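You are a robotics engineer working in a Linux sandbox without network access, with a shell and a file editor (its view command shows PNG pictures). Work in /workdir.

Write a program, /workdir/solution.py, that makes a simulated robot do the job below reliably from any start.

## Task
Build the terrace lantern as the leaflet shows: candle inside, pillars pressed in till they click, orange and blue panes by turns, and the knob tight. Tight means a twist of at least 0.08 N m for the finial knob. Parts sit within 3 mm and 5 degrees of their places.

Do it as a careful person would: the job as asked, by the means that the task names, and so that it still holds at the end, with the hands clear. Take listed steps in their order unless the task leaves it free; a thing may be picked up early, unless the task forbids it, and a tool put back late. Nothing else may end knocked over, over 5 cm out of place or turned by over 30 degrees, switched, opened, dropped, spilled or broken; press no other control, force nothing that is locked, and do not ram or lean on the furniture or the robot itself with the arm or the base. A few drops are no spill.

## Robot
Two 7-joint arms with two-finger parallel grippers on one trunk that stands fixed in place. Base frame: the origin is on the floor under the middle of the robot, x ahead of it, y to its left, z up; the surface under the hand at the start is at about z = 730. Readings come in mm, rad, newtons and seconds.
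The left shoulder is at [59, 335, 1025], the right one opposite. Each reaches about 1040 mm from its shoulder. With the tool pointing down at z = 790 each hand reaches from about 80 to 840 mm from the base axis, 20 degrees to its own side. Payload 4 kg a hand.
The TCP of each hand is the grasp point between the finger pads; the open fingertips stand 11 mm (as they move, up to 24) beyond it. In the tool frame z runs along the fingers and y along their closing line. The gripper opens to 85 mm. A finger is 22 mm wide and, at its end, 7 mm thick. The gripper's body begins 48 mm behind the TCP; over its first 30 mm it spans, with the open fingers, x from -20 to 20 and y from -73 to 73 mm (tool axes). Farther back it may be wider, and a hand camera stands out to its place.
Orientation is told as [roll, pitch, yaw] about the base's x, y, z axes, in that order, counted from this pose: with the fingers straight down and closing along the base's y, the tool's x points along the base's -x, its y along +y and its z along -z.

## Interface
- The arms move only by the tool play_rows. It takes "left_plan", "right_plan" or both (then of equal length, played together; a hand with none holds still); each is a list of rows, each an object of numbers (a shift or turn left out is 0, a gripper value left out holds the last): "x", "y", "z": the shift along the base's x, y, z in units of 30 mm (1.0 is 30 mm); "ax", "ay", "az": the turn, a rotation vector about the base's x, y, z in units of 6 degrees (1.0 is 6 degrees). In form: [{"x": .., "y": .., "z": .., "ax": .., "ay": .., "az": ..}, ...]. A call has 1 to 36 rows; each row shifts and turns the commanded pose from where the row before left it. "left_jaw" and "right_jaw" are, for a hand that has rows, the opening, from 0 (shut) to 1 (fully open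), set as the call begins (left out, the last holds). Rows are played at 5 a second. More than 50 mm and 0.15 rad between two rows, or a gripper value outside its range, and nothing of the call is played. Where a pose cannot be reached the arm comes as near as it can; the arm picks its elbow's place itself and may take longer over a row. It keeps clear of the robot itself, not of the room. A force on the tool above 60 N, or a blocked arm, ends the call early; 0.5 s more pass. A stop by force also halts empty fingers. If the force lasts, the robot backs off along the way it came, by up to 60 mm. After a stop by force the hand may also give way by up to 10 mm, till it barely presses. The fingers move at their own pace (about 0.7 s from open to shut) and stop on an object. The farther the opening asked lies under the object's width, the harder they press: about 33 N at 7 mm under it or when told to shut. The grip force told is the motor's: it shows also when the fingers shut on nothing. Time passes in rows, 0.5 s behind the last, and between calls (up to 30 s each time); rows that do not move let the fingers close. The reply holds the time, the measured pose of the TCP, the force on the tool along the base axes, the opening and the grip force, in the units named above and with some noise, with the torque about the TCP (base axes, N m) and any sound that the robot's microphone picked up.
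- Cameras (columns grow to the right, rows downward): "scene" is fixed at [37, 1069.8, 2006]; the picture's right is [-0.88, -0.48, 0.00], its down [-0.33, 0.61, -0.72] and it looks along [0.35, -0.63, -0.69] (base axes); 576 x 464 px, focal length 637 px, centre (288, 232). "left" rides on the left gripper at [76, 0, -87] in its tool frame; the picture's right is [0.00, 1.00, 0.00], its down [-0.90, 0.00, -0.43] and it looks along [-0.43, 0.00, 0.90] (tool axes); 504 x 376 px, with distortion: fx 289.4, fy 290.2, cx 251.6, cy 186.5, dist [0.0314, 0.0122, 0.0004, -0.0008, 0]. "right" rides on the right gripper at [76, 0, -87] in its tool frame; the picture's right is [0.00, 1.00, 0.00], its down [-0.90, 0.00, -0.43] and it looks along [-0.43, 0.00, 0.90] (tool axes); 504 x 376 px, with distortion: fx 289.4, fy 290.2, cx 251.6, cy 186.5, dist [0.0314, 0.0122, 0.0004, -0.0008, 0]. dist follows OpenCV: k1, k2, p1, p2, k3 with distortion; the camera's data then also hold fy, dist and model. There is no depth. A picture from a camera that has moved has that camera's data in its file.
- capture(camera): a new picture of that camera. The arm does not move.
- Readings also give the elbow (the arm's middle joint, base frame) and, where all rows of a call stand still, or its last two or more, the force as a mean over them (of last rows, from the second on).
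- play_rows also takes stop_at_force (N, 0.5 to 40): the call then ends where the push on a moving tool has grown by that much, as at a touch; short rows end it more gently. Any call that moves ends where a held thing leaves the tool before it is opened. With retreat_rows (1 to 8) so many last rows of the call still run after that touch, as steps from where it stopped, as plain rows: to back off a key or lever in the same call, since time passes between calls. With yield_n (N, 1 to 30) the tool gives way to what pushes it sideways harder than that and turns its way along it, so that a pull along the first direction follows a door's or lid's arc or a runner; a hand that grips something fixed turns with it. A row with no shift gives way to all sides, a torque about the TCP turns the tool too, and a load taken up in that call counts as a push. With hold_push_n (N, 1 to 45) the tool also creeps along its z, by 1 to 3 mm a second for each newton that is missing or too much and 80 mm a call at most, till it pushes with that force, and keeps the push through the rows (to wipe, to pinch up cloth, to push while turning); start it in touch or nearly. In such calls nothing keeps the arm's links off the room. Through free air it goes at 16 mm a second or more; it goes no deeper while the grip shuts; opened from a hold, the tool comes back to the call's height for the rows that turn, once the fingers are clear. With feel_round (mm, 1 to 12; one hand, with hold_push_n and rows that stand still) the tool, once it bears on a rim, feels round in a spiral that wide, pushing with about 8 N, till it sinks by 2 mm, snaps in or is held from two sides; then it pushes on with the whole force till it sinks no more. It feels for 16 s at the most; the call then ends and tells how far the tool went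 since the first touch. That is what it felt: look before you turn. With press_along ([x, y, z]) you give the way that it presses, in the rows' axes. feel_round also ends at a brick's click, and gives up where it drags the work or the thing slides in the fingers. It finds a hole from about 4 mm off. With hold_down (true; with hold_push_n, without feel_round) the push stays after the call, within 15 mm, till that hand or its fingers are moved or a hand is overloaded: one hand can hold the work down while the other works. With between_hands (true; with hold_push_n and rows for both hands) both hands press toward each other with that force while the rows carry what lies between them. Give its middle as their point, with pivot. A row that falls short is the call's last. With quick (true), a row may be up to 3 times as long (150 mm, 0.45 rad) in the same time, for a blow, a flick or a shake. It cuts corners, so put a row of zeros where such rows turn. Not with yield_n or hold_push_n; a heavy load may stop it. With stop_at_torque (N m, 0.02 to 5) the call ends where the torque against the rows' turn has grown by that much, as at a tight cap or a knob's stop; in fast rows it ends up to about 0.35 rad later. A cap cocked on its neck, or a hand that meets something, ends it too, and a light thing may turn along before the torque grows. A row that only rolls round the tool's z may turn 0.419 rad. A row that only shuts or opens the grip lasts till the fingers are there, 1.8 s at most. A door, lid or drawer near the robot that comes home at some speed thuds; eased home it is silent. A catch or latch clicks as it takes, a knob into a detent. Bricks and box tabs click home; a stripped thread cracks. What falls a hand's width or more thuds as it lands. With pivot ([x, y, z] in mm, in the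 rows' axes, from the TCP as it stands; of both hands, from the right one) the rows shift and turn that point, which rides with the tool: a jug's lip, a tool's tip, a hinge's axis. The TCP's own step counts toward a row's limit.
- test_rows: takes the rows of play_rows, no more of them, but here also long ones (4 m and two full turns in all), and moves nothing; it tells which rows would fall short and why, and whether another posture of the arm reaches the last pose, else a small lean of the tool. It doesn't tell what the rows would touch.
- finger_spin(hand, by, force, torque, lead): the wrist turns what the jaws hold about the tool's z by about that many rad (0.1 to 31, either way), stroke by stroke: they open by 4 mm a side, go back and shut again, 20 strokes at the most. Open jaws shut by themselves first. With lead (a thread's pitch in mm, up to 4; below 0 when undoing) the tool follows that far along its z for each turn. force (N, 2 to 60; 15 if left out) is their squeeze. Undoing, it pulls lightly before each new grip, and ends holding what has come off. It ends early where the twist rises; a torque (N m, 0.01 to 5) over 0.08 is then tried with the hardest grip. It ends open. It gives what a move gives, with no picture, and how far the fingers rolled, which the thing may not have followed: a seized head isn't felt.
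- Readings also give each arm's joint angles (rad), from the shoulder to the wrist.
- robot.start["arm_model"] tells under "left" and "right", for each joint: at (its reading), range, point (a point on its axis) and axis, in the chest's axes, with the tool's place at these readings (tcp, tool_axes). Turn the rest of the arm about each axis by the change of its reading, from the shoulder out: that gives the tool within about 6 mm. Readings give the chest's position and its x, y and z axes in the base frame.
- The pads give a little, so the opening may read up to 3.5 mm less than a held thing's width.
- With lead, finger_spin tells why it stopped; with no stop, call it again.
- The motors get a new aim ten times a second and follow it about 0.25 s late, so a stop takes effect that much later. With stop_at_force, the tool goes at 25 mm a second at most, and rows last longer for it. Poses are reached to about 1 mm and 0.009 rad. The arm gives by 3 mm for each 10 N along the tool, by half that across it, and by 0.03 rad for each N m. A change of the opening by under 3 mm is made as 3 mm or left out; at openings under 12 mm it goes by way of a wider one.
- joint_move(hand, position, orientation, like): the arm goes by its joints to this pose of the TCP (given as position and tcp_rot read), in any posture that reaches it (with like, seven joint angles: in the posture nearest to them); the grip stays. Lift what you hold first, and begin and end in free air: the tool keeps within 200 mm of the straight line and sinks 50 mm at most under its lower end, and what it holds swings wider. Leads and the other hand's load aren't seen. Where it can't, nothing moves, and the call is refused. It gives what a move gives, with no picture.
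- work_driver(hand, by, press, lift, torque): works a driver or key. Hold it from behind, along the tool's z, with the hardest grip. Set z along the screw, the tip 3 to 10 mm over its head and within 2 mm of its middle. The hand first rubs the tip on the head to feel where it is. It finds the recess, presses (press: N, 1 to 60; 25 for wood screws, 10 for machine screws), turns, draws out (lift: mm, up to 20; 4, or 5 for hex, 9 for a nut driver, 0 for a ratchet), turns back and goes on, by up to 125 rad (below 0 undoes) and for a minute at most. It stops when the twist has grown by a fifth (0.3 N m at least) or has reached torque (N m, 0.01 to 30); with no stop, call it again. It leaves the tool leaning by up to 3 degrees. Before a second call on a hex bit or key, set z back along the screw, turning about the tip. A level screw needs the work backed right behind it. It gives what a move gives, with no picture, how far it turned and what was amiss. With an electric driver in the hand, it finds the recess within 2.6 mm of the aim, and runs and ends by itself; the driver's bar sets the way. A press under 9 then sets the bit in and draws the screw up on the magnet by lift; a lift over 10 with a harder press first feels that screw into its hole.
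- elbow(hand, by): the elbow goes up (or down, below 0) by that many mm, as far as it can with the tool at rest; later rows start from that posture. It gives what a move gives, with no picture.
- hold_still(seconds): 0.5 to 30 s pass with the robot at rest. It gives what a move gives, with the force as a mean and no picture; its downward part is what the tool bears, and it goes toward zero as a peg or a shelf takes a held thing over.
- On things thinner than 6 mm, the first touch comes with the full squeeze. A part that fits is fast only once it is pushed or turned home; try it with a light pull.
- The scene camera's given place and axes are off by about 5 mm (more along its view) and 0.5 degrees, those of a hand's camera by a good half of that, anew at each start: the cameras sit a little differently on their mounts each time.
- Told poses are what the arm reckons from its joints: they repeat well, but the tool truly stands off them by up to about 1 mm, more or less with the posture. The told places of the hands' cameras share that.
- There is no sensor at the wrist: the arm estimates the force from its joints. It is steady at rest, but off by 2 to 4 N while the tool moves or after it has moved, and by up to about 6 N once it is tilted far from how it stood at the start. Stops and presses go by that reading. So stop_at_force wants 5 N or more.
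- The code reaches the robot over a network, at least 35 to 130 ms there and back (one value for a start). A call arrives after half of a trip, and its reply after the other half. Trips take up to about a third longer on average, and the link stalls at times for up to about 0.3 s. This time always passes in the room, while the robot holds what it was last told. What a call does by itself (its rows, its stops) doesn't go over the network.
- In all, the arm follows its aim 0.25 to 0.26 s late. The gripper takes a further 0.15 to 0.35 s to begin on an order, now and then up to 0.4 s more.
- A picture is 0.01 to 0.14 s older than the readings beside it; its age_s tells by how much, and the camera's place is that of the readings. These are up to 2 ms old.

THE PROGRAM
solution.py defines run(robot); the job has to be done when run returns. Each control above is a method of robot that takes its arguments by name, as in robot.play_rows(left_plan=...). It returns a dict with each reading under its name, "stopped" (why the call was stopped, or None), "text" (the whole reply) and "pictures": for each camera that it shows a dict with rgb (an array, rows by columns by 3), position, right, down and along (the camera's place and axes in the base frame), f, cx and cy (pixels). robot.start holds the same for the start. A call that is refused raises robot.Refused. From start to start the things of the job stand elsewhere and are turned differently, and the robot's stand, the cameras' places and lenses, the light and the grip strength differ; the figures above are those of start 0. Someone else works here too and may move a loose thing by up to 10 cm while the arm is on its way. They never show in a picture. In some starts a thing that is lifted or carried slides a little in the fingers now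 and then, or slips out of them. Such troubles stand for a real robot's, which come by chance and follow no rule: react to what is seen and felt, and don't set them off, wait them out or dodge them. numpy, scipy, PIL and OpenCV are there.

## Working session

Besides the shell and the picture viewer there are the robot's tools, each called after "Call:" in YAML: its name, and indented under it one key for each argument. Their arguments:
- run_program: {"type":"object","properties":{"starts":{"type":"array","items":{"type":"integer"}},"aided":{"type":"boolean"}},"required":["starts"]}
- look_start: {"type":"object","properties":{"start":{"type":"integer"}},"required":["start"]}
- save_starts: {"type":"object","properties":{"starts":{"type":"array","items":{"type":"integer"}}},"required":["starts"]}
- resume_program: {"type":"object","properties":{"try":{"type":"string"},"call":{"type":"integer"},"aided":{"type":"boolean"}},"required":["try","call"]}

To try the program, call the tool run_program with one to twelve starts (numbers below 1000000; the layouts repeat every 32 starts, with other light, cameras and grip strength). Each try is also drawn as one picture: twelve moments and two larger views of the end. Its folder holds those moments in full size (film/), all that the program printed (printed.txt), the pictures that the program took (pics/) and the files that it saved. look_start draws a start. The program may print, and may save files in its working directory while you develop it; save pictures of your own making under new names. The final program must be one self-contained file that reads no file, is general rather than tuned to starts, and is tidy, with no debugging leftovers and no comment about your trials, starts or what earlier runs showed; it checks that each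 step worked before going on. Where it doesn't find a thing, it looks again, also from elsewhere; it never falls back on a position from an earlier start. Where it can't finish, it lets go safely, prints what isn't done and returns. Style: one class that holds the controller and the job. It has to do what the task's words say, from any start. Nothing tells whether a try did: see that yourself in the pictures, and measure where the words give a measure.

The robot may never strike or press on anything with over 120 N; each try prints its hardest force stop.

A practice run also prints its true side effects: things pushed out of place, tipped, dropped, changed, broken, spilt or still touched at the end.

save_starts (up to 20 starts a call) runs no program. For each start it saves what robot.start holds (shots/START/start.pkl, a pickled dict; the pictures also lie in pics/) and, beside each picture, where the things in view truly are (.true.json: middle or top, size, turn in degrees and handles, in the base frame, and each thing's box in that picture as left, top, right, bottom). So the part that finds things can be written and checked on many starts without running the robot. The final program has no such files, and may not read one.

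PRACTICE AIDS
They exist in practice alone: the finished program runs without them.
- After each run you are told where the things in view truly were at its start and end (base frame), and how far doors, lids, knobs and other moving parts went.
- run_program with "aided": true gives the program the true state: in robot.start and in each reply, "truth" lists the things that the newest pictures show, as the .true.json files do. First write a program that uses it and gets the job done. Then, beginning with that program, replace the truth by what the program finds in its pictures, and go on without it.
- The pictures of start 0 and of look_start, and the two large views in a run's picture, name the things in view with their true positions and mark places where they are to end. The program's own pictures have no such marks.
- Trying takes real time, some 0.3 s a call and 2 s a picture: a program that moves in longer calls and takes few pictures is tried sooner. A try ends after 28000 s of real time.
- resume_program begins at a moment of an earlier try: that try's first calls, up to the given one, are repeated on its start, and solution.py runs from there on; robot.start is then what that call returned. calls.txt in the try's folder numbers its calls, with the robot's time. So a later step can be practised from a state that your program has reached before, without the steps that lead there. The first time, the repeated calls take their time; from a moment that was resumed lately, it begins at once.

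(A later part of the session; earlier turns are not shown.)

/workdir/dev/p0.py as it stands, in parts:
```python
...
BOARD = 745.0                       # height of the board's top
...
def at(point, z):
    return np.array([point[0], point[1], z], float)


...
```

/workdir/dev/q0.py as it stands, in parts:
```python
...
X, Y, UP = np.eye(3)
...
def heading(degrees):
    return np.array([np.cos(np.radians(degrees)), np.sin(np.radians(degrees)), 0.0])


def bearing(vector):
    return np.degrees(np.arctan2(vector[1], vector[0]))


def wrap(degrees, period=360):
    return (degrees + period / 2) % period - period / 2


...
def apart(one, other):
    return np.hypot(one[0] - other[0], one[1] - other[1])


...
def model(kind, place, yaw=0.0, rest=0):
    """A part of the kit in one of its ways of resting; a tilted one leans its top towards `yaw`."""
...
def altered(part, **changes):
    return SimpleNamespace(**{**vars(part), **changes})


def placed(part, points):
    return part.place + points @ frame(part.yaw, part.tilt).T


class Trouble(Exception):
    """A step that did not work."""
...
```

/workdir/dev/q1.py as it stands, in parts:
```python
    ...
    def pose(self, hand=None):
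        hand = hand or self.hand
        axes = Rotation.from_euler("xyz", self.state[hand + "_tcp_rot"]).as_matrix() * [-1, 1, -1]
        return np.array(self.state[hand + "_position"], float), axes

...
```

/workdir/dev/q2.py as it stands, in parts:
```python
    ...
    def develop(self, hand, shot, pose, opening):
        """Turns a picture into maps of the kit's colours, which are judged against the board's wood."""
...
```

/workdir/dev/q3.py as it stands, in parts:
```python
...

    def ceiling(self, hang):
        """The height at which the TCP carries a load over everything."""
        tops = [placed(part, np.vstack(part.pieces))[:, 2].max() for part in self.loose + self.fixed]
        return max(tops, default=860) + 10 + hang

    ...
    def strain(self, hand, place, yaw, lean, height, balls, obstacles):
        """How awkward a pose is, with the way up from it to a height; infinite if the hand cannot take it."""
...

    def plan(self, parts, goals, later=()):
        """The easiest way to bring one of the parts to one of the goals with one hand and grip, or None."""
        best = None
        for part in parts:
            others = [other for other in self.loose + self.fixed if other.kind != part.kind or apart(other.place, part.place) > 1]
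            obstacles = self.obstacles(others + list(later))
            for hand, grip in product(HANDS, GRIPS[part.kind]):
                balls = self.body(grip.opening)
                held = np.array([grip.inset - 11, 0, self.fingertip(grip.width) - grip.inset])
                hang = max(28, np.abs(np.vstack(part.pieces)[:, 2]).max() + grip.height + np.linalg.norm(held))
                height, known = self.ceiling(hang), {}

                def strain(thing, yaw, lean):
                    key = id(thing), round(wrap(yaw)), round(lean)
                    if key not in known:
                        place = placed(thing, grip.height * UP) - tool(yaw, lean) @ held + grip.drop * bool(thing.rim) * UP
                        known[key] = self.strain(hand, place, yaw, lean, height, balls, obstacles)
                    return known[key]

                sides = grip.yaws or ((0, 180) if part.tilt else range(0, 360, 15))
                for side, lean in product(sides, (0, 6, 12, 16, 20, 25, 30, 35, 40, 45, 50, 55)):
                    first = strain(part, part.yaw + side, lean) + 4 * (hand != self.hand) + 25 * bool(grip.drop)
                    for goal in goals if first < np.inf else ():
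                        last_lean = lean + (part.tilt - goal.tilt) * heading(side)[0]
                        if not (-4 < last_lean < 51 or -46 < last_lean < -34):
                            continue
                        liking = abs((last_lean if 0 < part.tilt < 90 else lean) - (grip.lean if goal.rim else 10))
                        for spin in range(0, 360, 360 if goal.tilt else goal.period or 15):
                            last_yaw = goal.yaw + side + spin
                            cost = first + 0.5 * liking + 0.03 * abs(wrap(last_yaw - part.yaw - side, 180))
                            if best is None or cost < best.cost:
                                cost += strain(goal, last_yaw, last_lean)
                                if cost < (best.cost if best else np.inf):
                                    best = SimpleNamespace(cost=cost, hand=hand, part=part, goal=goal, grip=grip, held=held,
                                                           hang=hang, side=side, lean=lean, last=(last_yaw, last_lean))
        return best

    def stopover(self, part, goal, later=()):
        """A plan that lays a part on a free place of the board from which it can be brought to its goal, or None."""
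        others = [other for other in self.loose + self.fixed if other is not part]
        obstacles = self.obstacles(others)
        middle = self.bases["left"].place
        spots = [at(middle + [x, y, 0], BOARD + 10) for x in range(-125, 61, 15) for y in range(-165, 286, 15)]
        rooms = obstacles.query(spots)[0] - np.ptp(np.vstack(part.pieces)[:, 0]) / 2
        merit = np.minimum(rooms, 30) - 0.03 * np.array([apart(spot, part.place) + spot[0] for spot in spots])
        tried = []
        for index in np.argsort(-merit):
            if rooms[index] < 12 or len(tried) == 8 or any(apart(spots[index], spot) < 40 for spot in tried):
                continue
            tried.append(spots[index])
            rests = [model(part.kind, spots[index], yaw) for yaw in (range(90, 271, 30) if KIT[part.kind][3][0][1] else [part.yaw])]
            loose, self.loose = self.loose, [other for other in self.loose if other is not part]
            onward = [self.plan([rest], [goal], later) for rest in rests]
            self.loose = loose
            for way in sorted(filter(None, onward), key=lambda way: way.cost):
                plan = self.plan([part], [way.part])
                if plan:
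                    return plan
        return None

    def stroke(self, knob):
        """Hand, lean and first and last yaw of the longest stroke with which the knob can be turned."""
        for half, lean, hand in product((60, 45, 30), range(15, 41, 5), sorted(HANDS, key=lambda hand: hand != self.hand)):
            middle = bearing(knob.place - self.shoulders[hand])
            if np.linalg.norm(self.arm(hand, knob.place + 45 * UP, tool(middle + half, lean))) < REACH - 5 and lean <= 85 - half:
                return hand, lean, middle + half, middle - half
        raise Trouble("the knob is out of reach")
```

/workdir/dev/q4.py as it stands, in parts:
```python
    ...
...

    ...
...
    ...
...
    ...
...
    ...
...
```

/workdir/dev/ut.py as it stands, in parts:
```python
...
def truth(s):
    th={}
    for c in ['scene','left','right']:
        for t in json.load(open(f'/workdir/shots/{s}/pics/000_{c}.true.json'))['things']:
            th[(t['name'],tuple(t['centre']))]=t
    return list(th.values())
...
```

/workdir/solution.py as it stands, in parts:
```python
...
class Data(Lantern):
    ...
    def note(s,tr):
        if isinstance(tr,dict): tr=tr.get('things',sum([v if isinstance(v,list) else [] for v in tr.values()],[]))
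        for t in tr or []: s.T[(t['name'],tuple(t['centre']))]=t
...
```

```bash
            self.loose += contents[best]
        for kind in ("roof", "cup", "candle", "cowl", "knob"):
            self.loose.append((self.spot(kind, views) or self.seek(kind))[0])

    def spot(self, kind, views):
        taken = [part for part in self.loose + self.fixed if part.colour == KIT[kind][0]]
        return [part for part in self.search(kind, views, taken) if part.score > 0.72]

    def seek(self, kind, near=None):
        """Looks for a kind of part from one place after another, and notes which other parts have been moved."""
        points = [(self.hand, near - 60 * X)] if near is not None else []
        hands = sorted(HANDS, key=lambda hand: hand != self.hand)
        points += [(hand, point) for share in (slice(0, 2), slice(2, 5)) for hand in hands for point in self.lookouts(hand)[share]]
        for hand, point in points:
            self.use(hand)
            views = [self.overlook(point)]
            found = self.spot(kind, views)
            if found:
                return found
        raise Trouble(f"the {kind} is not to be seen")

    # ------------------------------------------------------------------ handling

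    def holds(self, plan):
        return abs(self.gap - plan.grip.width) < min(3, plan.grip.width / 2)

    def inspect(self, plan):
        """Looks at the plan's part from just above its grip. True if it lies as the plan has it."""
        part, yaw = plan.part, plan.part.yaw + plan.side
        axes = tool(yaw, plan.lean)
        place = placed(part, plan.grip.height * UP) - axes @ plan.held
        self.use(plan.hand)
        self.travel(place + 50 * UP - 0.9 * max(plan.lean - 25, 0) * heading(yaw), axes, opening=plan.grip.opening)
        views = [self.see()]
        guesses = [part] + [model(part.kind, part.place, 180, rest) for rest in range(len(KIT[part.kind][3])) if part.slack[4]]
        seen = self.ranked(self.fit(guess, views, (8, 5, 3, 2.5)) for guess in guesses)
        self.loose = [other for other in self.loose if other is not part]
        if not seen:
            self.loose.append(self.seek(part.kind, part.place)[0])
            return False
        self.loose.append(seen[0])
        plan.part, plan.lean = seen[0], plan.lean + (part.tilt - seen[0].tilt) * heading(plan.side)[0]
        return apart(seen[0].place, part.place) < 8 and abs(wrap(seen[0].yaw - part.yaw)) < 15 and abs(seen[0].tilt - part.tilt) < 12

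    def take(self, plan):
        part, grip = plan.part, plan.grip
        axes, point = tool(part.yaw + plan.side, plan.lean), placed(part, grip.height * UP)
        place = point - axes @ plan.held
        top = placed(part, np.vstack(part.pieces))[:, 2].max()
        self.move((place + (top - point[2] + 22) * UP, axes), stride=25)
        self.centre(place, axes, np.zeros(3))
        self.lower(place[2] + grip.feel, force=8, stride=5)
        if grip.feel:
            self.lower(place[2] - grip.feel, stride=2)
        now, facing = self.pose()
        if now[2] > place[2] + 4:
            raise Trouble(f"something is in the way to the {part.kind}")
        plan.held = (point - now) @ facing * [1, 0, 1]
        self.grasp(max(grip.width - 12, 0))
        if self.holds(plan):
            self.rise(now[2] + 25, stride=6)
        if self.holds(plan):
            self.rise(self.ceiling(plan.hang), stride=22)
        if not self.holds(plan):
            raise Trouble(f"the {part.kind} is not in the fingers")

    def centre(self, place, axes, offset):
        """Trims the hand's place till the point at `offset` from it stands over where it would at that pose."""
        for _ in range(3):
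            now, facing = self.pose()
            error = at(place + offset - now - facing @ axes.T @ offset, 0)
            if np.linalg.norm(error) < 0.35:
                return
            self.play([np.r_[0.7 * error, 0, 0, 0], STILL])

    def aim_at(self, plan):
        """Carries the part over its goal, and returns the goal's place as this hand finds it."""
        goal, (yaw, lean) = plan.goal, plan.last
        rolled = lean < -25
        yaw, lean = (yaw + 180, -lean) if rolled else (yaw, lean)
        place = goal.place + self.bases[self.hand].place - self.bases["left"].place
        over = at(place - 35 * heading(yaw), self.ceiling(plan.hang))
        if goal.rim and goal.kind in ("cowl", "knob"):
            self.travel(over - 0.9 * max(lean - 25, 0) * heading(yaw), tool(yaw, lean), plan.hang, stride=30)
            under = self.fit(self.fixed[-1], [self.see()])
            if under.score < 0.6:
                raise Trouble(f"the {under.kind} does not show on the lantern")
            place = at(under.place, place[2])
        if rolled:
            self.travel(over, tool(yaw, lean), plan.hang, stride=30)
            self.flip()
        return place

    def put(self, plan):
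        """Sets the held part down at its goal, feeling for the seat where it meets the rim."""
        goal, grip, axes = plan.goal, plan.grip, tool(*plan.last)
        middle = self.aim_at(plan)
        place = placed(altered(goal, place=middle), grip.height * UP) - axes @ plan.held
        foot = middle - np.abs(np.vstack(goal.pieces)[:, 2]).max() * (not goal.tilt) * UP - place
        over = place + (goal.rim + 7) * UP
        if goal.rim and "pane" in goal.kind:
            aside = over - 7 * heading(goal.yaw) * np.sign(heading(goal.yaw)[0])
            self.travel(aside + 95 * UP, axes, plan.hang, stride=30)
            if self.holds(plan):
                self.move((aside, axes), (over, axes), stride=20)
        else:
            self.travel(over + 20 * UP, axes, plan.hang, stride=30)
            self.lower(over[2], force=8, stride=5)
        if not self.holds(plan):
            raise Trouble(f"the {goal.kind} has slipped out of the fingers")
        self.centre(place, axes, foot)
        self.clicked = False
        bottom = place[2] + (grip.drop if goal.rim else 0)
        self.lower(bottom - 5, stride=3)
        if goal.rim and self.pose()[0][2] > (bottom + place[2] + goal.rim) / 2 and not self.feel(plan, bottom):
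            raise Trouble(f"the {goal.kind} does not go into its seat")
        if goal.rim and goal.kind == "pillar":
            self.press(place[2])
        if not self.holds(plan):
            raise Trouble(f"the {goal.kind} has slipped out of the fingers")
        now, facing = self.pose()
        plan.end = now + facing @ plan.held
        self.release(plan)

    def feel(self, plan, bottom):
        """Slides a part about on the rim of its seat till it sinks in. True if it is in."""
        start = self.pose()[0]
        if "pane" not in plan.goal.kind:
            self.play([STILL] * 2, hold_push_n=8, feel_round=4, press_along=[0, 0, -1])
            held = "held from two sides" in str(self.state["stopped"]) + self.state["text"]
            self.lower(bottom - 5, stride=3)
            return held or self.pose()[0][2] < start[2] - 0.6 * plan.goal.rim
        for angle, length in ((90, 2), (0, 2), (60, 2.5), (120, 2.5), (30, 3), (150, 3)):
            shares = np.array([0, 0.33, 0.66, 1, 1, 0.66, 0.33, 0, -0.33, -0.66, -1, -1, -0.5, 0])[:, None]
            path = np.vstack([self.aim[0], start - 3.5 * UP + shares * length * heading(plan.goal.yaw + angle)])
            self.play([np.r_[step, 0, 0, 0] for step in np.diff(path, axis=0)], touching=True)
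            if self.pose()[0][2] < start[2] - 2:
                self.lower(bottom - 5, stride=3)
                return True
        return False

    def press(self, height):
        """Presses a held pillar down till it clicks."""
        for force in (16, 24, 32):
            if not self.clicked:
                self.lower(height - 18, force, stride=2)
        if not self.clicked:
            raise Trouble("the pillar does not click")

    def release(self, plan):
        self.grasp(min(plan.grip.opening, plan.grip.width + 14))
        self.rise(self.aim[0][2] + 30, stride=15)
        if plan.last[1] < -25:
            self.rise(self.ceiling(40))
            self.flip()

    def put_back(self, plan):
        """Sets a held part down where it was taken from."""
        part = plan.part
        axes = tool(part.yaw + plan.side, plan.lean)
        place = placed(part, plan.grip.height * UP) - axes @ plan.held
        self.travel(place + 45 * UP, axes, plan.hang, stride=30)
        self.lower(place[2] - 3, stride=3)
        self.grasp(plan.grip.opening)

    def carry(self, plan):
        """Carries a plan out. False if the part has turned out to lie otherwise, and nothing was touched."""
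        if not self.inspect(plan):
            return False
        try:
            self.take(plan)
            self.put(plan)
        except Trouble:
            self.rise(self.ceiling(plan.hang), stride=15)
            if abs(wrap(bearing(self.aim[1][:, 1]) + 90 - bearing(self.arm(self.hand, *self.aim)))) > 125:
                self.flip()
            if self.holds(plan):
                self.put_back(plan)
            raise
        self.loose = [other for other in self.loose if other is not plan.part]
        (self.fixed if plan.goal.rim else self.loose).append(plan.goal)
        return True

    # ------------------------------------------------------------------ the job

    def bring(self, goal, later=()):
        """Brings a part to its goal, or, with parts to stand `later`, only to where it can be fetched then."""
        trouble = None
        for _ in range(7):
            try:
                parts = [part for part in self.loose if part.kind == goal.kind]
                plan = self.plan(parts[-3:], [goal], later)
                if later and plan and plan.cost < 40:
                    return None
                if later or not plan:
                    plan = self.stopover(parts[0], goal, later) or (None if later else plan)
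                if not plan:
                    if later:
                        return None
                    raise Trouble(f"there is no clear way to bring the {goal.kind}")
                if self.carry(plan) and plan.goal is goal:
                    return plan
            except Trouble as error:
                trouble = error
        raise trouble or Trouble(f"the {goal.kind} does not stay in its place")

    def tighten(self, plan):
        """Screws the knob down, stroke by stroke, till it stops the hand twice in a row."""
        hand, lean, first, last = self.stroke(plan.goal)
        centre = at(plan.end + self.bases[hand].place - self.bases[plan.hand].place, plan.end[2] - 3)
        axes = tool(first, lean)
        place = centre - axes @ [-2, 0, self.fingertip(plan.grip.width) - 9]
        self.use(hand)
        self.travel(place + 30 * UP, axes, opening=38)
        if self.lower(place[2], force=8):
            raise Trouble("the knob does not stand on its stud")
        stops = 0
        for _ in range(int(3000 / (first - last))):
            self.grasp(12)
            if not self.holds(plan):
                raise Trouble("the knob is not on its stud")
            self.go(self.aim[0] - 2 * UP, touching=True)
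            turned = self.swing(centre, last - first, 4 if stops else 8, touching=True, stop_at_torque=0.25)
            angle = wrap(first - bearing(self.pose()[1][:, 1]) - 90)
            self.grasp(38)
            stops = 0 if turned else stops + 1 if angle < 30 else 1
            if stops == 2:
                return
            if angle > 20:
                self.swing(centre, angle, 20, quick=True)
            self.move((place, axes))
        raise Trouble("the knob does not get tight")

    def goals(self):
        """The parts as they are to stand, in the leaflet's order, and the farther ones of a kind first."""
        base = self.bases["left"]
        goals = [seated(kind, base.place) for kind in ("cup", "candle")]
        goals += [seated("pillar", socket) for socket in sorted(self.sockets(base), key=lambda socket: -socket[0])]
        for kind, angles in (("orange pane", (0, 120, 240)), ("blue pane", (60, 300, 180))):
            goals += [seated(kind, base.place + APOTHEM * heading(base.yaw + angle), base.yaw + angle) for angle in angles]
        return goals + [seated(kind, base.place, base.yaw) for kind in ("roof", "cowl", "knob")]

    def run(self):
        left = ["everything"]
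        try:
            for self.hand in reversed(HANDS):
                self.flip()
                if self.hand == "right":
                    self.park()
            self.survey()
            goals = self.goals()
            left = [goal.kind for goal in goals] + ["tightening the knob"]
            for goal in goals:
                if goal is goals[2]:
                    for last in goals[-2:]:
                        self.bring(last, later=goals[2:goals.index(last)])
                plan = self.bring(goal)
                left.pop(0)
            self.tighten(plan)
        except (Trouble, self.robot.Refused) as trouble:
            print(f"Not done: {', '.join(left)} ({trouble}).")
        self.grasp(min(self.gap + 14, 85))
        self.park()


def run(robot):
    Lantern(robot).run()
E
python - <<'E'
s=open('/workdir/dev/off.py').read()
s=s.replace("L.mount={","L.mounts={").replace("L.working=None","L.hand='left'; L.loose=[]; L.fixed=[]; L.bases={}").replace("L.shoulder=","L.shoulders=").replace("L.bases[h]=L.calibrate(h,","L.hand=h; L.bases[h]=L.calibrate(")
open('/workdir/dev/off.py','w').write(s)
E
cat > g11.py <<'E'
from off import *
import sys
# dry planning on all 32 layouts from the truth
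def world(s):
    o=origin(s); L=lantern(); T=truth(s)
    b=model('base',o+[694,-10,0]); L.bases={'left':b,'right':b}; L.fixed=[b]
    for k,c,y in (('pillar rack',[594,-205,0],0),('pane rack',[589,185,0],90)):
        r=model(k,o+c,y); L.fixed.append(altered(r,pieces=RACKS[k][2]))
        for i,seat in enumerate(RACKS[k][1]): L.loose.append(model('pillar' if 'pil' in k else ('blue pane' if i in (0,2,3) else 'orange pane'),placed(r,seat),y))
    rng=np.random.default_rng(s)
    for k,dflt in (('roof',[734,-225]),('cup',[699,190]),('candle',[699,265]),('cowl',[699,115]),('knob',[570,-75])):
        t=[t for t in T if (t['name']==k if k=='candle' else k in t['name'])]
        if not t: p=model(k,o[:2]+dflt,rng.uniform(0,360) if k in('knob','roof') else 0)
        else:
            t=t[0]; tilted=10<t['tilt']<80; p=model(k,t['centre'],180 if tilted else rng.uniform(0,360) if k=='knob' else t['yaw'] if k=='roof' else 0,int(tilted))
            if tilted: p.tilt=t['tilt']
        L.loose.append(p)
    return L
def dry(s):
    L=world(s); out=[]
    def carry(plan):
        L.hand=plan.hand; L.loose=[p for p in L.loose if p is not plan.part]; (L.fixed if plan.goal.rim else L.loose).append(plan.goal)
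        out.append(f"{'' if plan.goal.rim else '~'}{plan.part.kind[:3]}{'E' if plan.grip.drop else ''}:{plan.hand[0]}{wrap(plan.part.yaw+plan.side):.0f}/{plan.lean}>{wrap(plan.last[0]):.0f}"+(f"/{plan.last[1]:.0f}" if plan.last[1]!=plan.lean else '')+f"({plan.cost:.0f})")
        return True
    L.carry=carry; goals=L.goals(); t0=time.time()
    try:
        for g in goals:
            if g is goals[2]:
                for i in (-2,-1): L.bring(goals[i],later=goals[2:i])
            p=L.bring(g)
        out.append(str(np.round(L.stroke(p.goal)[1:])))
    except Trouble as e: out.append('!!!! '+str(e))
    print(s,origin(s)[:2],'%.0fs'%(time.time()-t0),' '.join(out),flush=True)
for s in (map(int,sys.argv[1:]) if len(sys.argv)>1 else range(32)): dry(s)
E
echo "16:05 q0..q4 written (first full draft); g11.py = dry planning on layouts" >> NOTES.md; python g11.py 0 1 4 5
```

```text
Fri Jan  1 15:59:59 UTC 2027
0 [0. 0.] 4s cup:l-45/20>-30(2) can:l-15/20>-30(1) ~kno:l49/12>-30(9) pil:l-30/20>-30(1) pil:l-45/25>-30(3) pil:l-45/20>-30(1) pil:l-45/20>-30(1) pil:l-45/25>-30(3) pil:r15/20>30(5) ora:r0/40>90(31) ora:r0/30>30(16) ora:l0/20>-30(10) blu:l0/25>-30(4) blu:r0/30>30(9) blu:r0/30>90(10) roo:r12/20>15(1) cow:r0/40>30/12(5) kno:r-30/50>165/-40(5) [ 20.  87. -33.]
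1 [0. 0.] 4s cup:l-45/20>-30(2) can:l-15/20>-30(1) pil:l-30/20>-30(1) pil:l-45/25>-30(3) pil:l-45/20>-30(1) pil:l-45/20>-30(1) pil:l-45/25>-30(3) pil:r15/20>30(5) ora:r0/40>90(31) ora:r0/30>30(16) ora:l0/20>-30(10) blu:l0/25>-30(4) blu:r0/30>30(9) blu:r0/30>90(10) roo:r0/20>30(2) cow:r15/12>30(2) kno:r4/50>-180/-40(5) [ 20.  87. -33.]
4 [  0. -50.] 5s cup:l0/20>-30(3) can:l-15/20>-30(1) ~kno:r-20/12>120(14) pil:r15/20>15(1) pil:r15/20>15(1) pil:r0/20>30(1) pil:r15/16>15(2) pil:r30/20>30(2) pil:r30/20>30(2) ora:r0/35>90(25) ora:r0/25>30(9) ora:l0/20>-30(10) blu:l0/30>-30(4) blu:r0/30>30(9) blu:r0/30>90(10) roo:r0/20>30(2) cow:r0/40>15/9(4) kno:l-60/50>120/-40(6) [ 15.  83. -37.]
5 [ 0. 50.] 5s cup:r0/55>30/15(11) can:l0/20>-15(5) ~kno:r110/12>-30(14) pil:r45/25>30(4) pil:r30/20>30(1) pil:r15/20>30(2) pil:r15/20>30(1) pil:r30/20>30(2) pil:r30/20>30(2) ora:l0/40>-90(32) ora:l0/20>30(12) ora:l0/20>-30(10) blu:l0/25>-30(5) blu:r0/30>30(9) blu:l0/20>-90(15) roo:r19/20>30(5) cow:r0/45>30/15(7) kno:r-30/50>-180/-40(5) [ 15.  35. -85.]
```

```bash
cd /workdir/dev; python - <<'E'
s=open('q3.py').read()
s=s.replace('''    def ceiling(self, hang):
        """The height at which the TCP carries a load over everything."""
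        tops = [placed(part, np.vstack(part.pieces))[:, 2].max() for part in self.loose + self.fixed]
''','''    def ceiling(self, hang, scene=None):
        """The height at which the TCP carries a load over everything."""
        tops = [placed(part, np.vstack(part.pieces))[:, 2].max() for part in scene or self.loose + self.fixed]
''')
s=s.replace('''    def plan(self, parts, goals, later=()):
        """The easiest way to bring one of the parts to one of the goals with one hand and grip, or None."""''','''    def plan(self, parts, goal, scene):
        """The easiest way to bring one of the parts to a goal with one hand and grip, or None."""''')
s=s.replace('''            others = [other for other in self.loose + self.fixed if other.kind != part.kind or apart(other.place, part.place) > 1]
            obstacles = self.obstacles(others + list(later))
''','''            if goal.rim and 0 < part.tilt < 90:
                continue
            obstacles = self.obstacles([other for other in scene if other is not part])
''')
s=s.replace("self.ceiling(hang), {}","self.ceiling(hang, scene), {}")
a=s.index("                    for goal in goals if first"); b=s.index("    def stroke(")
s=s[:a]+'''                    last_lean = lean + (part.tilt - goal.tilt) * heading(side)[0]
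                    if first == np.inf or not (-4 < last_lean < 51 or -46 < last_lean < -34):
                        continue
                    first += 0.5 * abs(lean - grip.lean if goal.rim else last_lean - 8)
                    for spin in range(0, 360, 360 if goal.tilt else goal.period or 15):
                        last_yaw = goal.yaw + side + spin
                        cost = first + 0.03 * abs(wrap(last_yaw - part.yaw - side, 180))
                        if cost < best.cost and cost + strain(goal, last_yaw, last_lean) < best.cost:
                            best = SimpleNamespace(cost=cost + strain(goal, last_yaw, last_lean), hand=hand, part=part, goal=goal,
                                                   grip=grip, held=held, hang=hang, side=side, lean=lean, last=(last_yaw, last_lean))
        return best if best.cost < np.inf else None

    def stopover(self, part, goal, now, then):
        """A plan that lays a part on a free place of the board from which it can then be brought to its goal, or None."""
        then = [other for other in then if other is not part]
        obstacles = self.obstacles([other for other in now if other is not part] + then)
        middle = self.bases["left"].place
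        spots = [at(middle + [x, y, 0], BOARD + 10) for x in range(-125, 61, 15) for y in range(-165, 286, 15)]
        rooms = obstacles.query(spots)[0] - np.ptp(np.vstack(part.pieces)[:, 0]) / 2
        merit = np.minimum(rooms, 30) - 0.03 * np.array([apart(spot, part.place) + spot[0] for spot in spots])
        tried = []
        for index in np.argsort(-merit):
            if rooms[index] < 12 or len(tried) == 8 or any(apart(spots[index], spot) < 40 for spot in tried):
                continue
            tried.append(spots[index])
            yaws = range(90, 271, 30) if model(part.kind, middle).tilt else [part.yaw]
            onward = [self.plan([model(part.kind, spots[index], yaw)], goal, then) for yaw in yaws]
            for way in sorted(filter(None, onward), key=lambda way: way.cost):
                plan = self.plan([part], way.part, now)
                if plan:
                    return plan
        return None

    def next_move(self, goal):
        """A plan that brings a part to its goal, or else a step nearer to it."""
        scene, parts = self.loose + self.fixed, [part for part in self.loose if part.kind == goal.kind]
        plan = self.plan(parts[-3:], goal, scene) or self.stopover(parts[0], goal, scene, scene)
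        if not plan:
            raise Trouble(f"there is no clear way to bring the {goal.kind}")
        return plan

    def early_move(self, goal, before):
        """A plan that fetches a part from where the parts to be fitted before it would bar the way, or None."""
        part = next(part for part in self.loose if part.kind == goal.kind)
        then = [other for other in self.loose if all(other.kind != step.kind for step in before)] + self.fixed + before
        plan = self.plan([part], goal, then) or self.stopover(part, goal, then, then)
        return None if plan and plan.cost < 18 else self.stopover(part, goal, self.loose + self.fixed, then)

'''+s[b:]
s=s.replace("        best = None\n","        best = SimpleNamespace(cost=np.inf)\n")
open('q3.py','w').write(s)
s=open('q4.py').read()
a=s.index("    def bring("); b=s.index("    def tighten(")
s=s[:a]+'''    def bring(self, choose, *reasons):
        """Carries out the plans that are chosen till one seats its part or none is needed; chooses anew after a mishap."""
        trouble = Trouble("a part does not stay in its place")
        for _ in range(7):
            try:
                plan = choose(*reasons)
                if not plan or self.carry(plan) and (plan.goal.rim or choose == self.early_move):
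                    return plan
            except Trouble as error:
                trouble = error
        raise trouble

'''+s[b:]
s=s.replace('''            for goal in goals:
                if goal is goals[2]:
                    for last in goals[-2:]:
                        self.bring(last, later=goals[2:goals.index(last)])
                plan = self.bring(goal)
''','''            for goal in goals:
                if goal is goals[2]:
                    for index in (-2, -1):
                        self.bring(self.early_move, goals[index], goals[2:index])
                plan = self.bring(self.next_move, goal)
''')
open('q4.py','w').write(s)
s=open('g11.py').read()
s=s.replace("L.bring(goals[i],later=goals[2:i])","L.bring(L.early_move,goals[i],goals[2:i])").replace("p=L.bring(g)","p=L.bring(L.next_move,g)")
s=s.replace("' '.join(out),flush","' '.join(o for o in out if len(sys.argv)>1 or o[0] in '~![' or int(o.split('(')[-1][:-1])>14 or 'kno' in o or 'cow' in o),flush")
open('g11.py','w').write(s)
E
python g11.py
```

```text
0 [0. 0.] 5s ora:r0/40>90(31) ora:r0/30>30(16) ~cow:r0/35>45/7(6) cow:r45/12>30(1) kno:r49/45>-120/-45(12) [ 20.  87. -33.]
1 [0. 0.] 4s ora:r0/40>90(31) ora:r0/30>30(16) cow:r15/12>30(2) kno:r4/50>-180/-40(5) [ 20.  87. -33.]
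2 [0. 0.] 4s ora:r0/40>90(31) ora:r0/30>30(16) cow:l-30/16>-30(7) kno:l-86/50>120/-40(4) [ 20.  87. -33.]
3 [  0. 150.] 5s ora:l0/35>-90(27) cow:l0/6>-15(4) ~kno:l-149/6>-30(9) kno:l-30/50>135/-40(1) [ 15.  43. -77.]
4 [  0. -50.] 6s ora:r0/35>90(25) ~cow:r0/40>60/9(6) cow:r60/12>30(3) ~kno:l-20/12>-120(21) kno:r60/45>-120/-45(10) [ 15.  83. -37.]
5 [ 0. 50.] 5s ~cup:r0/50>30/10(10) ora:l0/40>-90(28) blu:l0/20>-90(15) ~cow:r0/40>45/10(6) cow:r30/16>30(3) kno:r110/45>-120/-45(9) [ 15.  35. -85.]
6 [0. 0.] 4s ~cow:l-30/30>0(14) ora:r0/40>90(31) ora:r0/30>30(16) cow:r60/12>30(3) kno:r14/50>-180/-40(11) [ 20.  87. -33.]
7 [50. 50.] 4s oraE:l-90/30>0(47) blu:r0/35>30(15) blu:l0/25>-90(15) ~cow:r0/50>45/9(5) cow:r15/25>30(8) kno:r45/45>-120/-45(13) [ 25.  22. -68.]
8 [ 50. 100.] 4s oraE:l-90/25>0(40) blu:l0/35>30(17) cow:l-15/16>-15(7) kno:l-62/50>120/-40(3) [ 25.  40. -80.]
9 [50. 50.] 5s oraE:l-90/30>0(47) blu:r0/35>30(15) blu:l0/25>-90(15) cow:l-15/20>-15(9) ~kno:r133/6>-30(17) kno:r-30/50>165/-40(5) [ 25.  22. -68.]
10 [  0. 100.] 5s ora:l0/40>-90(27) cow:l-30/12>-30(6) ~kno:r-16/6>150(14) kno:l-30/50>135/-40(5) [ 15.  39. -81.]
11 [0. 0.] 5s ~cow:l-30/30>0(15) ora:r0/40>90(31) ora:r0/30>30(16) cow:r45/12>30(1) ~kno:l-134/12>0(19) kno:l0/50>-180/-40(3) [ 20.  87. -33.]
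12 [50.  0.] 4s oraE:r90/30>0(43) ora:l0/25>30(16) cow:r30/20>30(5) kno:l-90/50>120/-40(15) [ 25.  70. -20.]
13 [50. 50.] 5s ~cup:l0/40>-15/0(5) oraE:l-90/30>0(47) blu:r0/35>30(15) blu:l0/25>-90(15) cow:l-15/20>-15(9) ~kno:r131/0>-30(17) kno:r-30/50>165/-40(5) [ 25.  22. -68.]
14 [ 50. 100.] 5s ~kno:r119/6>-30(14) oraE:l-90/25>0(40) blu:l0/35>30(17) ~cow:l0/40>-60/7(5) cow:l-30/16>-30(4) kno:l-30/50>135/-40(1) [ 25.  40. -80.]
15 [  0. 100.] 4s ora:l0/40>-90(27) ~cow:r0/35>45/6(6) cow:r30/20>30(6) kno:r69/50>-105/-40(3) [ 15.  39. -81.]
16 [50. 50.] 4s ~cup:l0/50>-15/8(3) oraE:l-90/30>0(47) blu:r0/35>30(15) blu:l0/25>-90(15) cow:l-15/20>-15(9) kno:l24/45>-165/-45(16) [ 25.  22. -68.]
17 [ 50. 150.] 6s oraE:l90/25>0(40) cow:l-30/12>-15(2) ~kno:l-56/6>-120(9) kno:r60/45>-120/-45(9) [ 20.  44. -76.]
18 [  0. -50.] 4s ora:r0/35>90(25) cow:l-30/20>-30(9) kno:l-36/50>120/-40(2) [ 15.  83. -37.]
19 [50.  0.] 4s ~cow:r15/30>0(18) oraE:r90/30>0(43) ora:l0/25>30(16) cow:r30/20>30(4) kno:r-29/50>165/-40(5) [ 25.  70. -20.]
20 [100. 100.] 4s oraE:l-90/35>0(50) blu:r0/40>30(17) blu:l0/45>-90(29) ~cow:l0/45>-60/6(11) cow:l-15/20>-15(8) kno:l-79/50>120/-40(5) [ 30.  27. -63.]
21 [  0. 150.] 4s ora:l0/35>-90(27) cow:l-30/12>-15(2) kno:r101/50>-105/-40(9) [ 15.  43. -77.]
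22 [0. 0.] 4s ora:r0/40>90(31) ora:r0/30>30(16) ~cow:r0/50>45/9(6) cow:r45/12>30(1) kno:l-48/50>120/-40(5) [ 20.  87. -33.]
23 [  0. 100.] 4s ~cup:r0/40>30/6(10) ora:l0/40>-90(27) cow:l-15/12>-15(9) kno:r70/50>-105/-40(7) [ 15.  39. -81.]
24 [0. 0.] 4s ora:r0/40>90(31) ora:r0/30>30(16) ~cow:r0/45>45/10(6) cow:r45/12>30(1) kno:l-61/50>120/-40(6) [ 20.  87. -33.]
25 [50. 50.] 5s oraE:l-90/30>0(47) blu:r0/35>30(15) blu:l0/25>-90(15) cow:l-15/20>-15(9) ~kno:l-122/6>-30(14) kno:l-30/50>120/-40(1) [ 25.  22. -68.]
26 [50.  0.] 4s oraE:r90/30>0(43) ora:l0/25>30(16) ~cow:r0/50>45/9(6) cow:r30/20>30(4) kno:r-3/50>-180/-40(3) [ 25.  70. -20.]
27 [  0. -50.] 4s ~cup:l0/35>15/1(7) ora:r0/35>90(25) cow:r30/12>30(0) kno:r71/50>-120/-40(4) [ 15.  83. -37.]
28 [50.  0.] 5s oraE:r90/30>0(43) ora:l0/25>30(16) cow:r30/20>30(5) ~kno:r127/16>0(13) kno:r0/50>-180/-40(3) [ 25.  70. -20.]
29 [0. 0.] 6s ~cow:l-30/30>0(14) ora:r0/40>90(31) ora:r0/30>30(16) cow:r45/12>30(1) ~kno:l18/16>-120(17) kno:r60/45>-120/-45(9) [ 20.  87. -33.]
30 [ 50. 150.] 5s oraE:l90/25>0(40) cow:l-30/12>-15(1) ~kno:l-95/6>-30(7) kno:l-30/50>135/-40(1) [ 20.  44. -76.]
31 [ 50. 100.] 5s ~kno:r145/0>-30(17) oraE:l-90/25>0(40) blu:l0/35>30(17) cow:l-15/16>-15(7) kno:l-30/50>135/-40(1) [ 25.  40. -80.]
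```

```bash
cd /workdir/dev; cat > log.py <<'E'


import pickle, time
class Dev(Lantern):
    shots=[]; INHAND=False
    def say(s,*a): print('%.0f'%s.state['time'],*a,flush=True)
    def see(s):
        r=s.robot.capture(camera=s.hand); s.truth=r.get('truth'); shot=r['pictures'][s.hand]
        s.shots.append(dict(shot=dict(shot),hand=s.hand,pose=s.pose(),gap=s.gap,mount=s.mounts[s.hand].copy(),time=s.state['time']))
        return s.develop(s.hand,shot,s.pose(),s.gap)
    def play(s,steps,opening=None,touching=False,**k):
        ok=super().play(steps,opening,touching,**k); t=s.state['text']
        ex=[x[:110] for x in t.split('\n') if ('heard' in x and 'snap' not in x) or 'out of reach' in x or 'went since' in x or ('stopped' in x and 'stop_at_force' not in k and 'stop_at_torque' not in k)]
        if 'stop_at_force' in k and s.state['stopped'] and 'force on the tool changed' not in t: ex.append(str(s.state['stopped'])[:110])
        if ex: s.say('    !',s.hand[0],s.pose()[0],ex)
        return ok
    def measure(s,b):
        super().measure(b); b=s.bases[s.hand]; s.say('base',s.hand,b.place.round(1),'%.2f'%b.yaw,s.mounts[s.hand][:3].round(1))
    def survey(s):
        super().survey(); s.say('found',' '.join('%s(%.0f,%.0f,y%.0f,t%.0f,s%.2f)'%(p.kind[:4],*p.place[:2],p.yaw,p.tilt,p.score) for p in s.loose[12:]),''.join(p.kind[0] for p in s.loose[:12]),'%.2f'%min(p.score for p in s.loose[:12]))
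    def seek(s,kind,near=None):
        s.say('  SEEK',kind,near); r=super().seek(kind,near); s.say('  FOUND',r[0].place.round(0),'y%.0f t%.0f s%.2f'%(r[0].yaw,r[0].tilt,r[0].score)); return r
    def inspect(s,p):
        old=p.part; ok=super().inspect(p); s.note=['#%d d%s s%.2f'%(len(s.shots)-1,(p.part.place-old.place)[:2].round(1),p.part.score)]; 
        if not ok: s.say('  MOVED',old.kind,s.note)
        return ok
    def take(s,p):
        h=p.held.copy(); 
        try: super().take(p)
        finally: s.note.append('held%s gap%.1f/%.0fN'%((p.held-h)[[0,2]].round(1),s.gap,s.state[s.hand+'_grip_force']))
    def aim_at(s,p):
        r=super().aim_at(p); s.mid=r; s.cur=p
        if p.goal.kind in('cowl','knob') and p.goal.rim: s.note.append('under%s'%(r-s.bases[s.hand].place)[:2].round(1))
        return r
    def off(s):
        p=s.cur; now,R=s.pose(); return (now+R@p.held-placed(altered(p.goal,place=s.mid),p.grip.height*UP)).round(1)
    def centre(s,place,axes,offset):
        super().centre(place,axes,offset)
        if s.INHAND and np.any(offset):
            s.see(); T=s.truth.get('things',[]) if isinstance(s.truth,dict) else s.truth or []
            w=s.mid+s.off(); T=[t for t in T if np.linalg.norm(t['centre']-w)<30 and s.cur.goal.kind.split()[-1] in t['name'].split()[-1]]
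            s.note.append('true%s'%[((t['centre']-w).round(1).tolist(),t['tilt']) for t in T])
    def feel(s,p,b):
        s.note.append('RIM%s'%s.off()); r=super().feel(p,b); s.note.append('felt:%s'%r); return r
    def press(s,h):
        s.note.append('in%s%s'%(s.off(),'c'*s.clicked)); super().press(h)
    def release(s,p):
        s.note.append('end%s'%s.off()); super().release(p)
    def carry(s,p):
        tag='%s%s%s %s%.0f/%.0f>%.0f/%.0f'%('' if p.goal.rim else '~',p.part.kind[:4],'E'*bool(p.grip.drop),p.hand[0],wrap(p.part.yaw+p.side),p.lean,wrap(p.last[0]),p.last[1]); s.note=[]
        try: ok=super().carry(p)
        except Trouble as e: s.say('TROUBLE',tag,*s.note,e); raise
        if ok: s.say(tag,*s.note)
        return ok
    def swing(s,c,deg,stride,**k):
        r=super().swing(c,deg,stride,**k)
        if 'stop_at_torque' in k: s.say('  stroke',r,'yaw %.0f'%wrap(bearing(s.pose()[1][:,1])+90),'z%.1f'%s.pose()[0][2],s.state[s.hand+'_force'],s.state[s.hand+'_ft_torque'],s.gap)
        return r
    def run(s):
        t0=time.process_time()
        try: super().run()
        finally: s.say('END cpu %.0f'%(time.process_time()-t0)); pickle.dump(s.shots,open('shots.pkl','wb'))
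def run(robot):
    Dev(robot).run()
E
cat > mkd.sh <<'E'
#!/bin/bash
cd /workdir/dev; cat q0.py q1.py q2.py q3.py q4.py log.py > ../solution.py; [ -n "$1" ] && sed -i 's/INHAND=False/INHAND=True/' ../solution.py; python -m py_compile ../solution.py
E
chmod +x mkd.sh; ./mkd.sh 1
```

```text
(no output)
```

Call:
run_program:
  starts: [1,20]
  aided: true

```text
start 1: the program crashed; ended at 337 s after 217 calls; force stops 0; side effects: none; picture: runs/017_start1/film.png
truly, at the start (base frame, mm): candle cup middle [699.0, 190.0, 756.0], turned -90.0 degrees; candle middle [699.0, 265.0, 770.0], turned -90.0 degrees; orange glass pane middle [589.0, 280.0, 797.0], turned 0.0 degrees; blue glass pane middle [589.0, 204.0, 797.0], turned 0.0 degrees; orange glass pane middle [589.0, 242.0, 797.0], turned 0.0 degrees; blue glass pane middle [589.0, 166.0, 797.0], turned 0.0 degrees; orange glass pane middle [589.0, 128.0, 797.0], turned 0.0 degrees; blue glass pane middle [589.0, 90.0, 797.0], turned 0.0 degrees; lantern roof middle [734.0, -225.0, 786.0], turned -90.0 degrees; copper cowl middle [521.0, -99.0, 749.0], turned 0.0 degrees; lantern pillar middle [564.0, -145.0, 799.0], turned -90.0 degrees; lantern pillar middle [564.0, -205.0, 799.0], turned -90.0 degrees; lantern pillar middle [564.0, -265.0, 799.0], turned -90.0 degrees; lantern pillar middle [624.0, -145.0, 799.0], turned -90.0 degrees; lantern pillar middle [624.0, -205.0, 799.0], turned -90.0 degrees; lantern pillar middle [624.0, -265.0, 799.0], turned -90.0 degrees
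truly, at the end (base frame, mm): candle cup middle [693.0, -11.0, 760.0], turned -75.0 degrees; candle middle [693.0, -11.0, 778.0], turned -105.0 degrees; orange glass pane middle [667.0, 33.0, 801.0], turned 30.0 degrees; blue glass pane middle [589.0, 204.0, 797.0], turned 0.0 degrees; orange glass pane middle [744.0, -10.0, 801.0], turned 90.0 degrees; blue glass pane middle [589.0, 166.0, 797.0], turned 0.0 degrees; orange glass pane middle [589.0, 128.0, 797.0], turned 0.0 degrees; blue glass pane middle [589.0, 90.0, 797.0], turned 0.0 degrees; lantern roof middle [734.0, -225.0, 786.0], turned -90.0 degrees; copper cowl middle [521.0, -99.0, 749.0], turned 0.0 degrees; lantern pillar middle [744.0, 19.0, 804.0], turned -75.0 degrees; lantern pillar middle [693.0, -68.0, 804.0], turned -75.0 degrees; lantern pillar middle [643.0, -39.0, 804.0], turned -75.0 degrees; lantern pillar middle [693.0, 48.0, 804.0], turned -90.0 degrees; lantern pillar middle [744.0, -39.0, 804.0], turned -75.0 degrees; lantern base middle [693.0, -10.0, 755.0], turned -90.0 degrees
25 base left [693.2 -10.3 755. ] 0.03 [-0.3  2.5 -1.5]
46 base right [692.7 -10.7 755. ] -0.07 [-1.5 -1.1  5.2]
51 found roof(733,-225,y0,t0,s0.89) cup(697,189,y0,t0,s1.00) cand(698,265,y0,t0,s0.86) cowl(520,-99,y0,t0,s1.00) knob(592,-49,y285,t90,s1.00) ppppppbbbboo 0.58
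84 cup l-45/20>-30/20 #16 d[1.4 1.1] s0.95 held[1.1 0.3] gap38.4/25N true[([-0.4, -0.5, -0.3], 0)] end[0.6 0.  0.1]
110 cand l-15/20>-30/20 #18 d[0.5 0.2] s0.75 held[0.3 0.7] gap30.0/25N true[([0.5, -1.1, 0.1], 0)] end[-0.8 -0.6 -0.2]
136 pill l-45/25>-30/25 #20 d[ 1.8 -0.5] s0.96 held[-0.2 -0.1] gap9.6/25N true[([0.6, -0.5, 0.0], 0)] in[ 0.6 -0.5  0.5] end[ 1.1 -0.6 -0.7]
164 pill l-45/20>-30/20 #22 d[ 1.4 -0.3] s0.74 held[0.  0.2] gap9.6/25N true[([-0.5, 0.1, 0.3], 0)] in[ 0.5 -0.2  0.5] end[ 1.1  0.  -0.7]
187 pill l-45/20>-30/20 #24 d[1.7 0. ] s0.78 held[-0.2 -0.3] gap9.6/25N true[([-0.0, -0.4, -0.3], 0)] in[ 0.2 -0.4  1.1] end[ 1.7 -0.8 -0.4]
211 pill l-30/20>-30/20 #26 d[ 1.8 -0.2] s0.82 held[ 0.2 -0.5] gap10.0/24N true[([0.0, -0.2, 0.1], 0)] in[ 0.  -0.2  0.9] end[ 0.4  0.2 -0.1]
238 pill l-45/25>-30/25 #28 d[ 1.9 -0.1] s0.95 held[ 0.3 -0.3] gap9.6/24N true[([-0.7, -0.2, -0.6], 0)] in[ 0.8 -0.1  1.1] end[ 0.8  0.1 -0.3]
270 pill r15/20>30/20 #30 d[ 0.5 -0. ] s0.76 held[-0.5 -0. ] gap9.6/25N true[([1.6, -0.5, 0.2], 0)] in[-0.1  1.2  0.7] end[-0.1  0.9 -0.8]
295 oran r1/40>90/40 #32 d[1.1 1.3] s0.94 held[ 0.4 -0.2] gap2.8/20N true[([0.8, -0.4, -3.4], 1)] end[0.7 0.4 3.8]
337 oran l0/20>30/20 #34 d[1.7 2.5] s0.89 held[ 0.7 -0.4] gap2.8/20N true[([-1.1, -0.0, -0.3], 0)] RIM[ 0.1 -0.1 16.3] felt:True end[ 0.3 -0.4  0.6]
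337 END cpu 11
Traceback (most recent call last):
  File "solution.py", line 985, in run
    Dev(robot).run()
    ~~~~~~~~~~~~~~^^
  File "solution.py", line 982, in run
    try: super().run()
         ~~~~~~~~~~~^^
  File "solution.py", line 911, in run
    plan = self.bring(self.next_move, goal)
  File "solution.py", line 854, in bring
    plan = choose(*reasons)
  File "solution.py", line 598, in next_move
    plan = self.plan(parts[-3:], goal, scene) or self.stopover(parts[0], goal, scene, scene)
                                                               ~~~~~^^^
IndexError: list index out of range

start 20: the program ran to its end; ended at 602 s after 391 calls; force stops 0; side effects: none; picture: runs/017_start20/film.png
truly, at the start (base frame, mm): candle cup middle [620.0, 347.0, 756.0], turned 79.0 degrees; candle middle [799.0, 365.0, 770.0], turned -90.0 degrees; orange glass pane middle [689.0, 380.0, 797.0], turned 0.0 degrees; blue glass pane middle [689.0, 304.0, 797.0], turned 0.0 degrees; orange glass pane middle [689.0, 342.0, 797.0], turned 0.0 degrees; blue glass pane middle [689.0, 266.0, 797.0], turned 0.0 degrees; orange glass pane middle [689.0, 228.0, 797.0], turned 0.0 degrees; blue glass pane middle [689.0, 190.0, 797.0], turned 0.0 degrees; lantern roof middle [871.0, -112.0, 786.0], turned -76.0 degrees; copper cowl middle [614.0, 150.0, 747.0], turned -17.0 degrees; lantern pillar middle [664.0, -45.0, 799.0], turned -90.0 degrees; lantern pillar middle [664.0, -105.0, 799.0], turned -90.0 degrees; lantern pillar middle [664.0, -165.0, 799.0], turned -90.0 degrees; lantern pillar middle [724.0, -45.0, 799.0], turned -90.0 degrees; lantern pillar middle [724.0, -105.0, 799.0], turned -90.0 degrees; lantern pillar middle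 [724.0, -165.0, 799.0], turned -90.0 degrees
truly, at the end (base frame, mm): orange glass pane middle [768.0, 132.0, 801.0], turned 30.0 degrees; blue glass pane middle [744.0, 88.0, 801.0], turned -90.0 degrees; blue glass pane middle [819.0, 133.0, 801.0], turned -30.0 degrees; lantern roof middle [794.0, 89.0, 888.0], turned -90.0 degrees; copper cowl middle [795.0, 88.0, 916.0], turned 13.0 degrees; lantern pillar middle [794.0, 147.0, 804.0], turned -75.0 degrees; lantern pillar middle [744.0, 60.0, 804.0], turned -90.0 degrees; lantern pillar middle [844.0, 119.0, 804.0], turned -75.0 degrees; lantern pillar middle [744.0, 118.0, 804.0], turned -75.0 degrees; finial knob middle [794.0, 89.0, 942.0], turned 125.0 degrees
0.9, -1.2], 0)] in[0.4 0.2 1.8] end[ 0.4 -0.2  0.6]
307     ! l [738.2 119.6 845.7] ['the left tool went since the first touch: [-0.5, -0.1, -11.6]', 'stopped in row 2 (left hand): it sank and bears again, or is held from two sides; the commanded pose is now th']
310 pill l-30/30>-15/30 #32 d[ 0.7 -2.1] s0.96 held[ 0.2 -0.2] gap9.9/40N true[([-1.0, 0.0, -0.3], 0)] RIM[ 0.7 -0.1 11.8] felt:True in[ 0.2 -0.3 -0.4]c end[ 0.2 -0.3 -0.4]
346 oranE l-91/35>0/35 #34 d[-0.4  1.3] s0.76 held[ 0.9 -0. ] gap45.5/39N true[([0.2, -0.5, -0.1], 1)] RIM[ 0.1 -0.  15.5] felt:True end[-0.3 -0.  12.3]
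370 oran l1/25>30/25 #36 d[1.3 1.2] s0.96 held[0.5 0.6] gap2.6/35N true[([-1.2, -0.4, -0.2], 0)] end[ 0.3 -0.1  0.2]
392 oran l2/25>-30/25 #38 d[0.7 1.1] s0.93 held[ 0.  -0.9] gap2.6/35N true[([-1.2, 0.2, 0.6], 0)] end[-0.1  0.2 -0.3]
412 blue l1/25>-30/25 #40 d[ 0.3 -0.3] s0.97 held[0.3 0.1] gap2.6/34N true[([-0.3, 0.7, 0.6], 0)] end[ 0.   0.  -0.2]
443 blue r0/40>30/40 #42 d[-1.   0.5] s0.99 held[ 0.7 -0.1] gap2.6/34N true[([-0.1, -1.3, 0.4], 0)] end[0.3 0.9 0.1]
472 blue l0/45>-90/45 #44 d[-0.7 -0.9] s0.97 held[ 0.8 -0.1] gap2.6/34N true[([-0.2, 0.6, 0.1], 0)] end[-1.  -1.1  3.7]
502 roof r29/35>15/35 #46 d[-0.9  0.8] s0.98 held[-0.4  0.4] gap28.1/40N true[([-0.0, -1.1, -0.8], 0)] end[ 0.5 -0.3  0.3]
532 ~cowl l1/55>46/14 #48 d[-1.9 -0.8] s1.00 held[ 3. -2.] gap42.2/38N true[([1.6, 0.7, -0.2], 5)] end[ 0.9 -0.4  3.4]
559 cowl l1/25>-15/25 #50 d[1.6 0.6] s1.00 held[-0.2 -0.4] gap43.9/40N under[ 0.3 -0.3] true[([0.0, -0.3, -1.8], 0)] end[ 0.4 -0.4  2.1]
592 knob l-30/50>135/-40 #53 d[-0.3  0.6] s1.00 held[ 0.2 -0.5] gap23.8/40N under[ 0.3 -1.1] true[] end[ 0.2  0.2 -0. ]
595     ! l [788.6  88.7 997. ] ['left hand out of reach, approached as far as the arm can: row 9 (row 9: joint 7 at its end (1 is at the should']
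595     ! l [788.6  88.9 997.4] ['left hand out of reach, approached as far as the arm can: row 1 (row 1: joint 7 at its end (1 is at the should']
596     ! l [788.6  88.8 997.4] ['left hand out of reach, approached as far as the arm can: row 1 (row 1: joint 7 at its end (1 is at the should']
597     ! l [788.6  88.9 997.3] ['left hand out of reach, approached as far as the arm can: row 1 (row 1: joint 7 at its end (1 is at the should']
Not done: tightening the knob (the hand does not get to its place).
599     ! l [ 788.1   87.8 1001.6] ['left hand out of reach, approached as far as the arm can: row 1 (row 1: joint 7 at its end (1 is at the should']
602 END cpu 15
```

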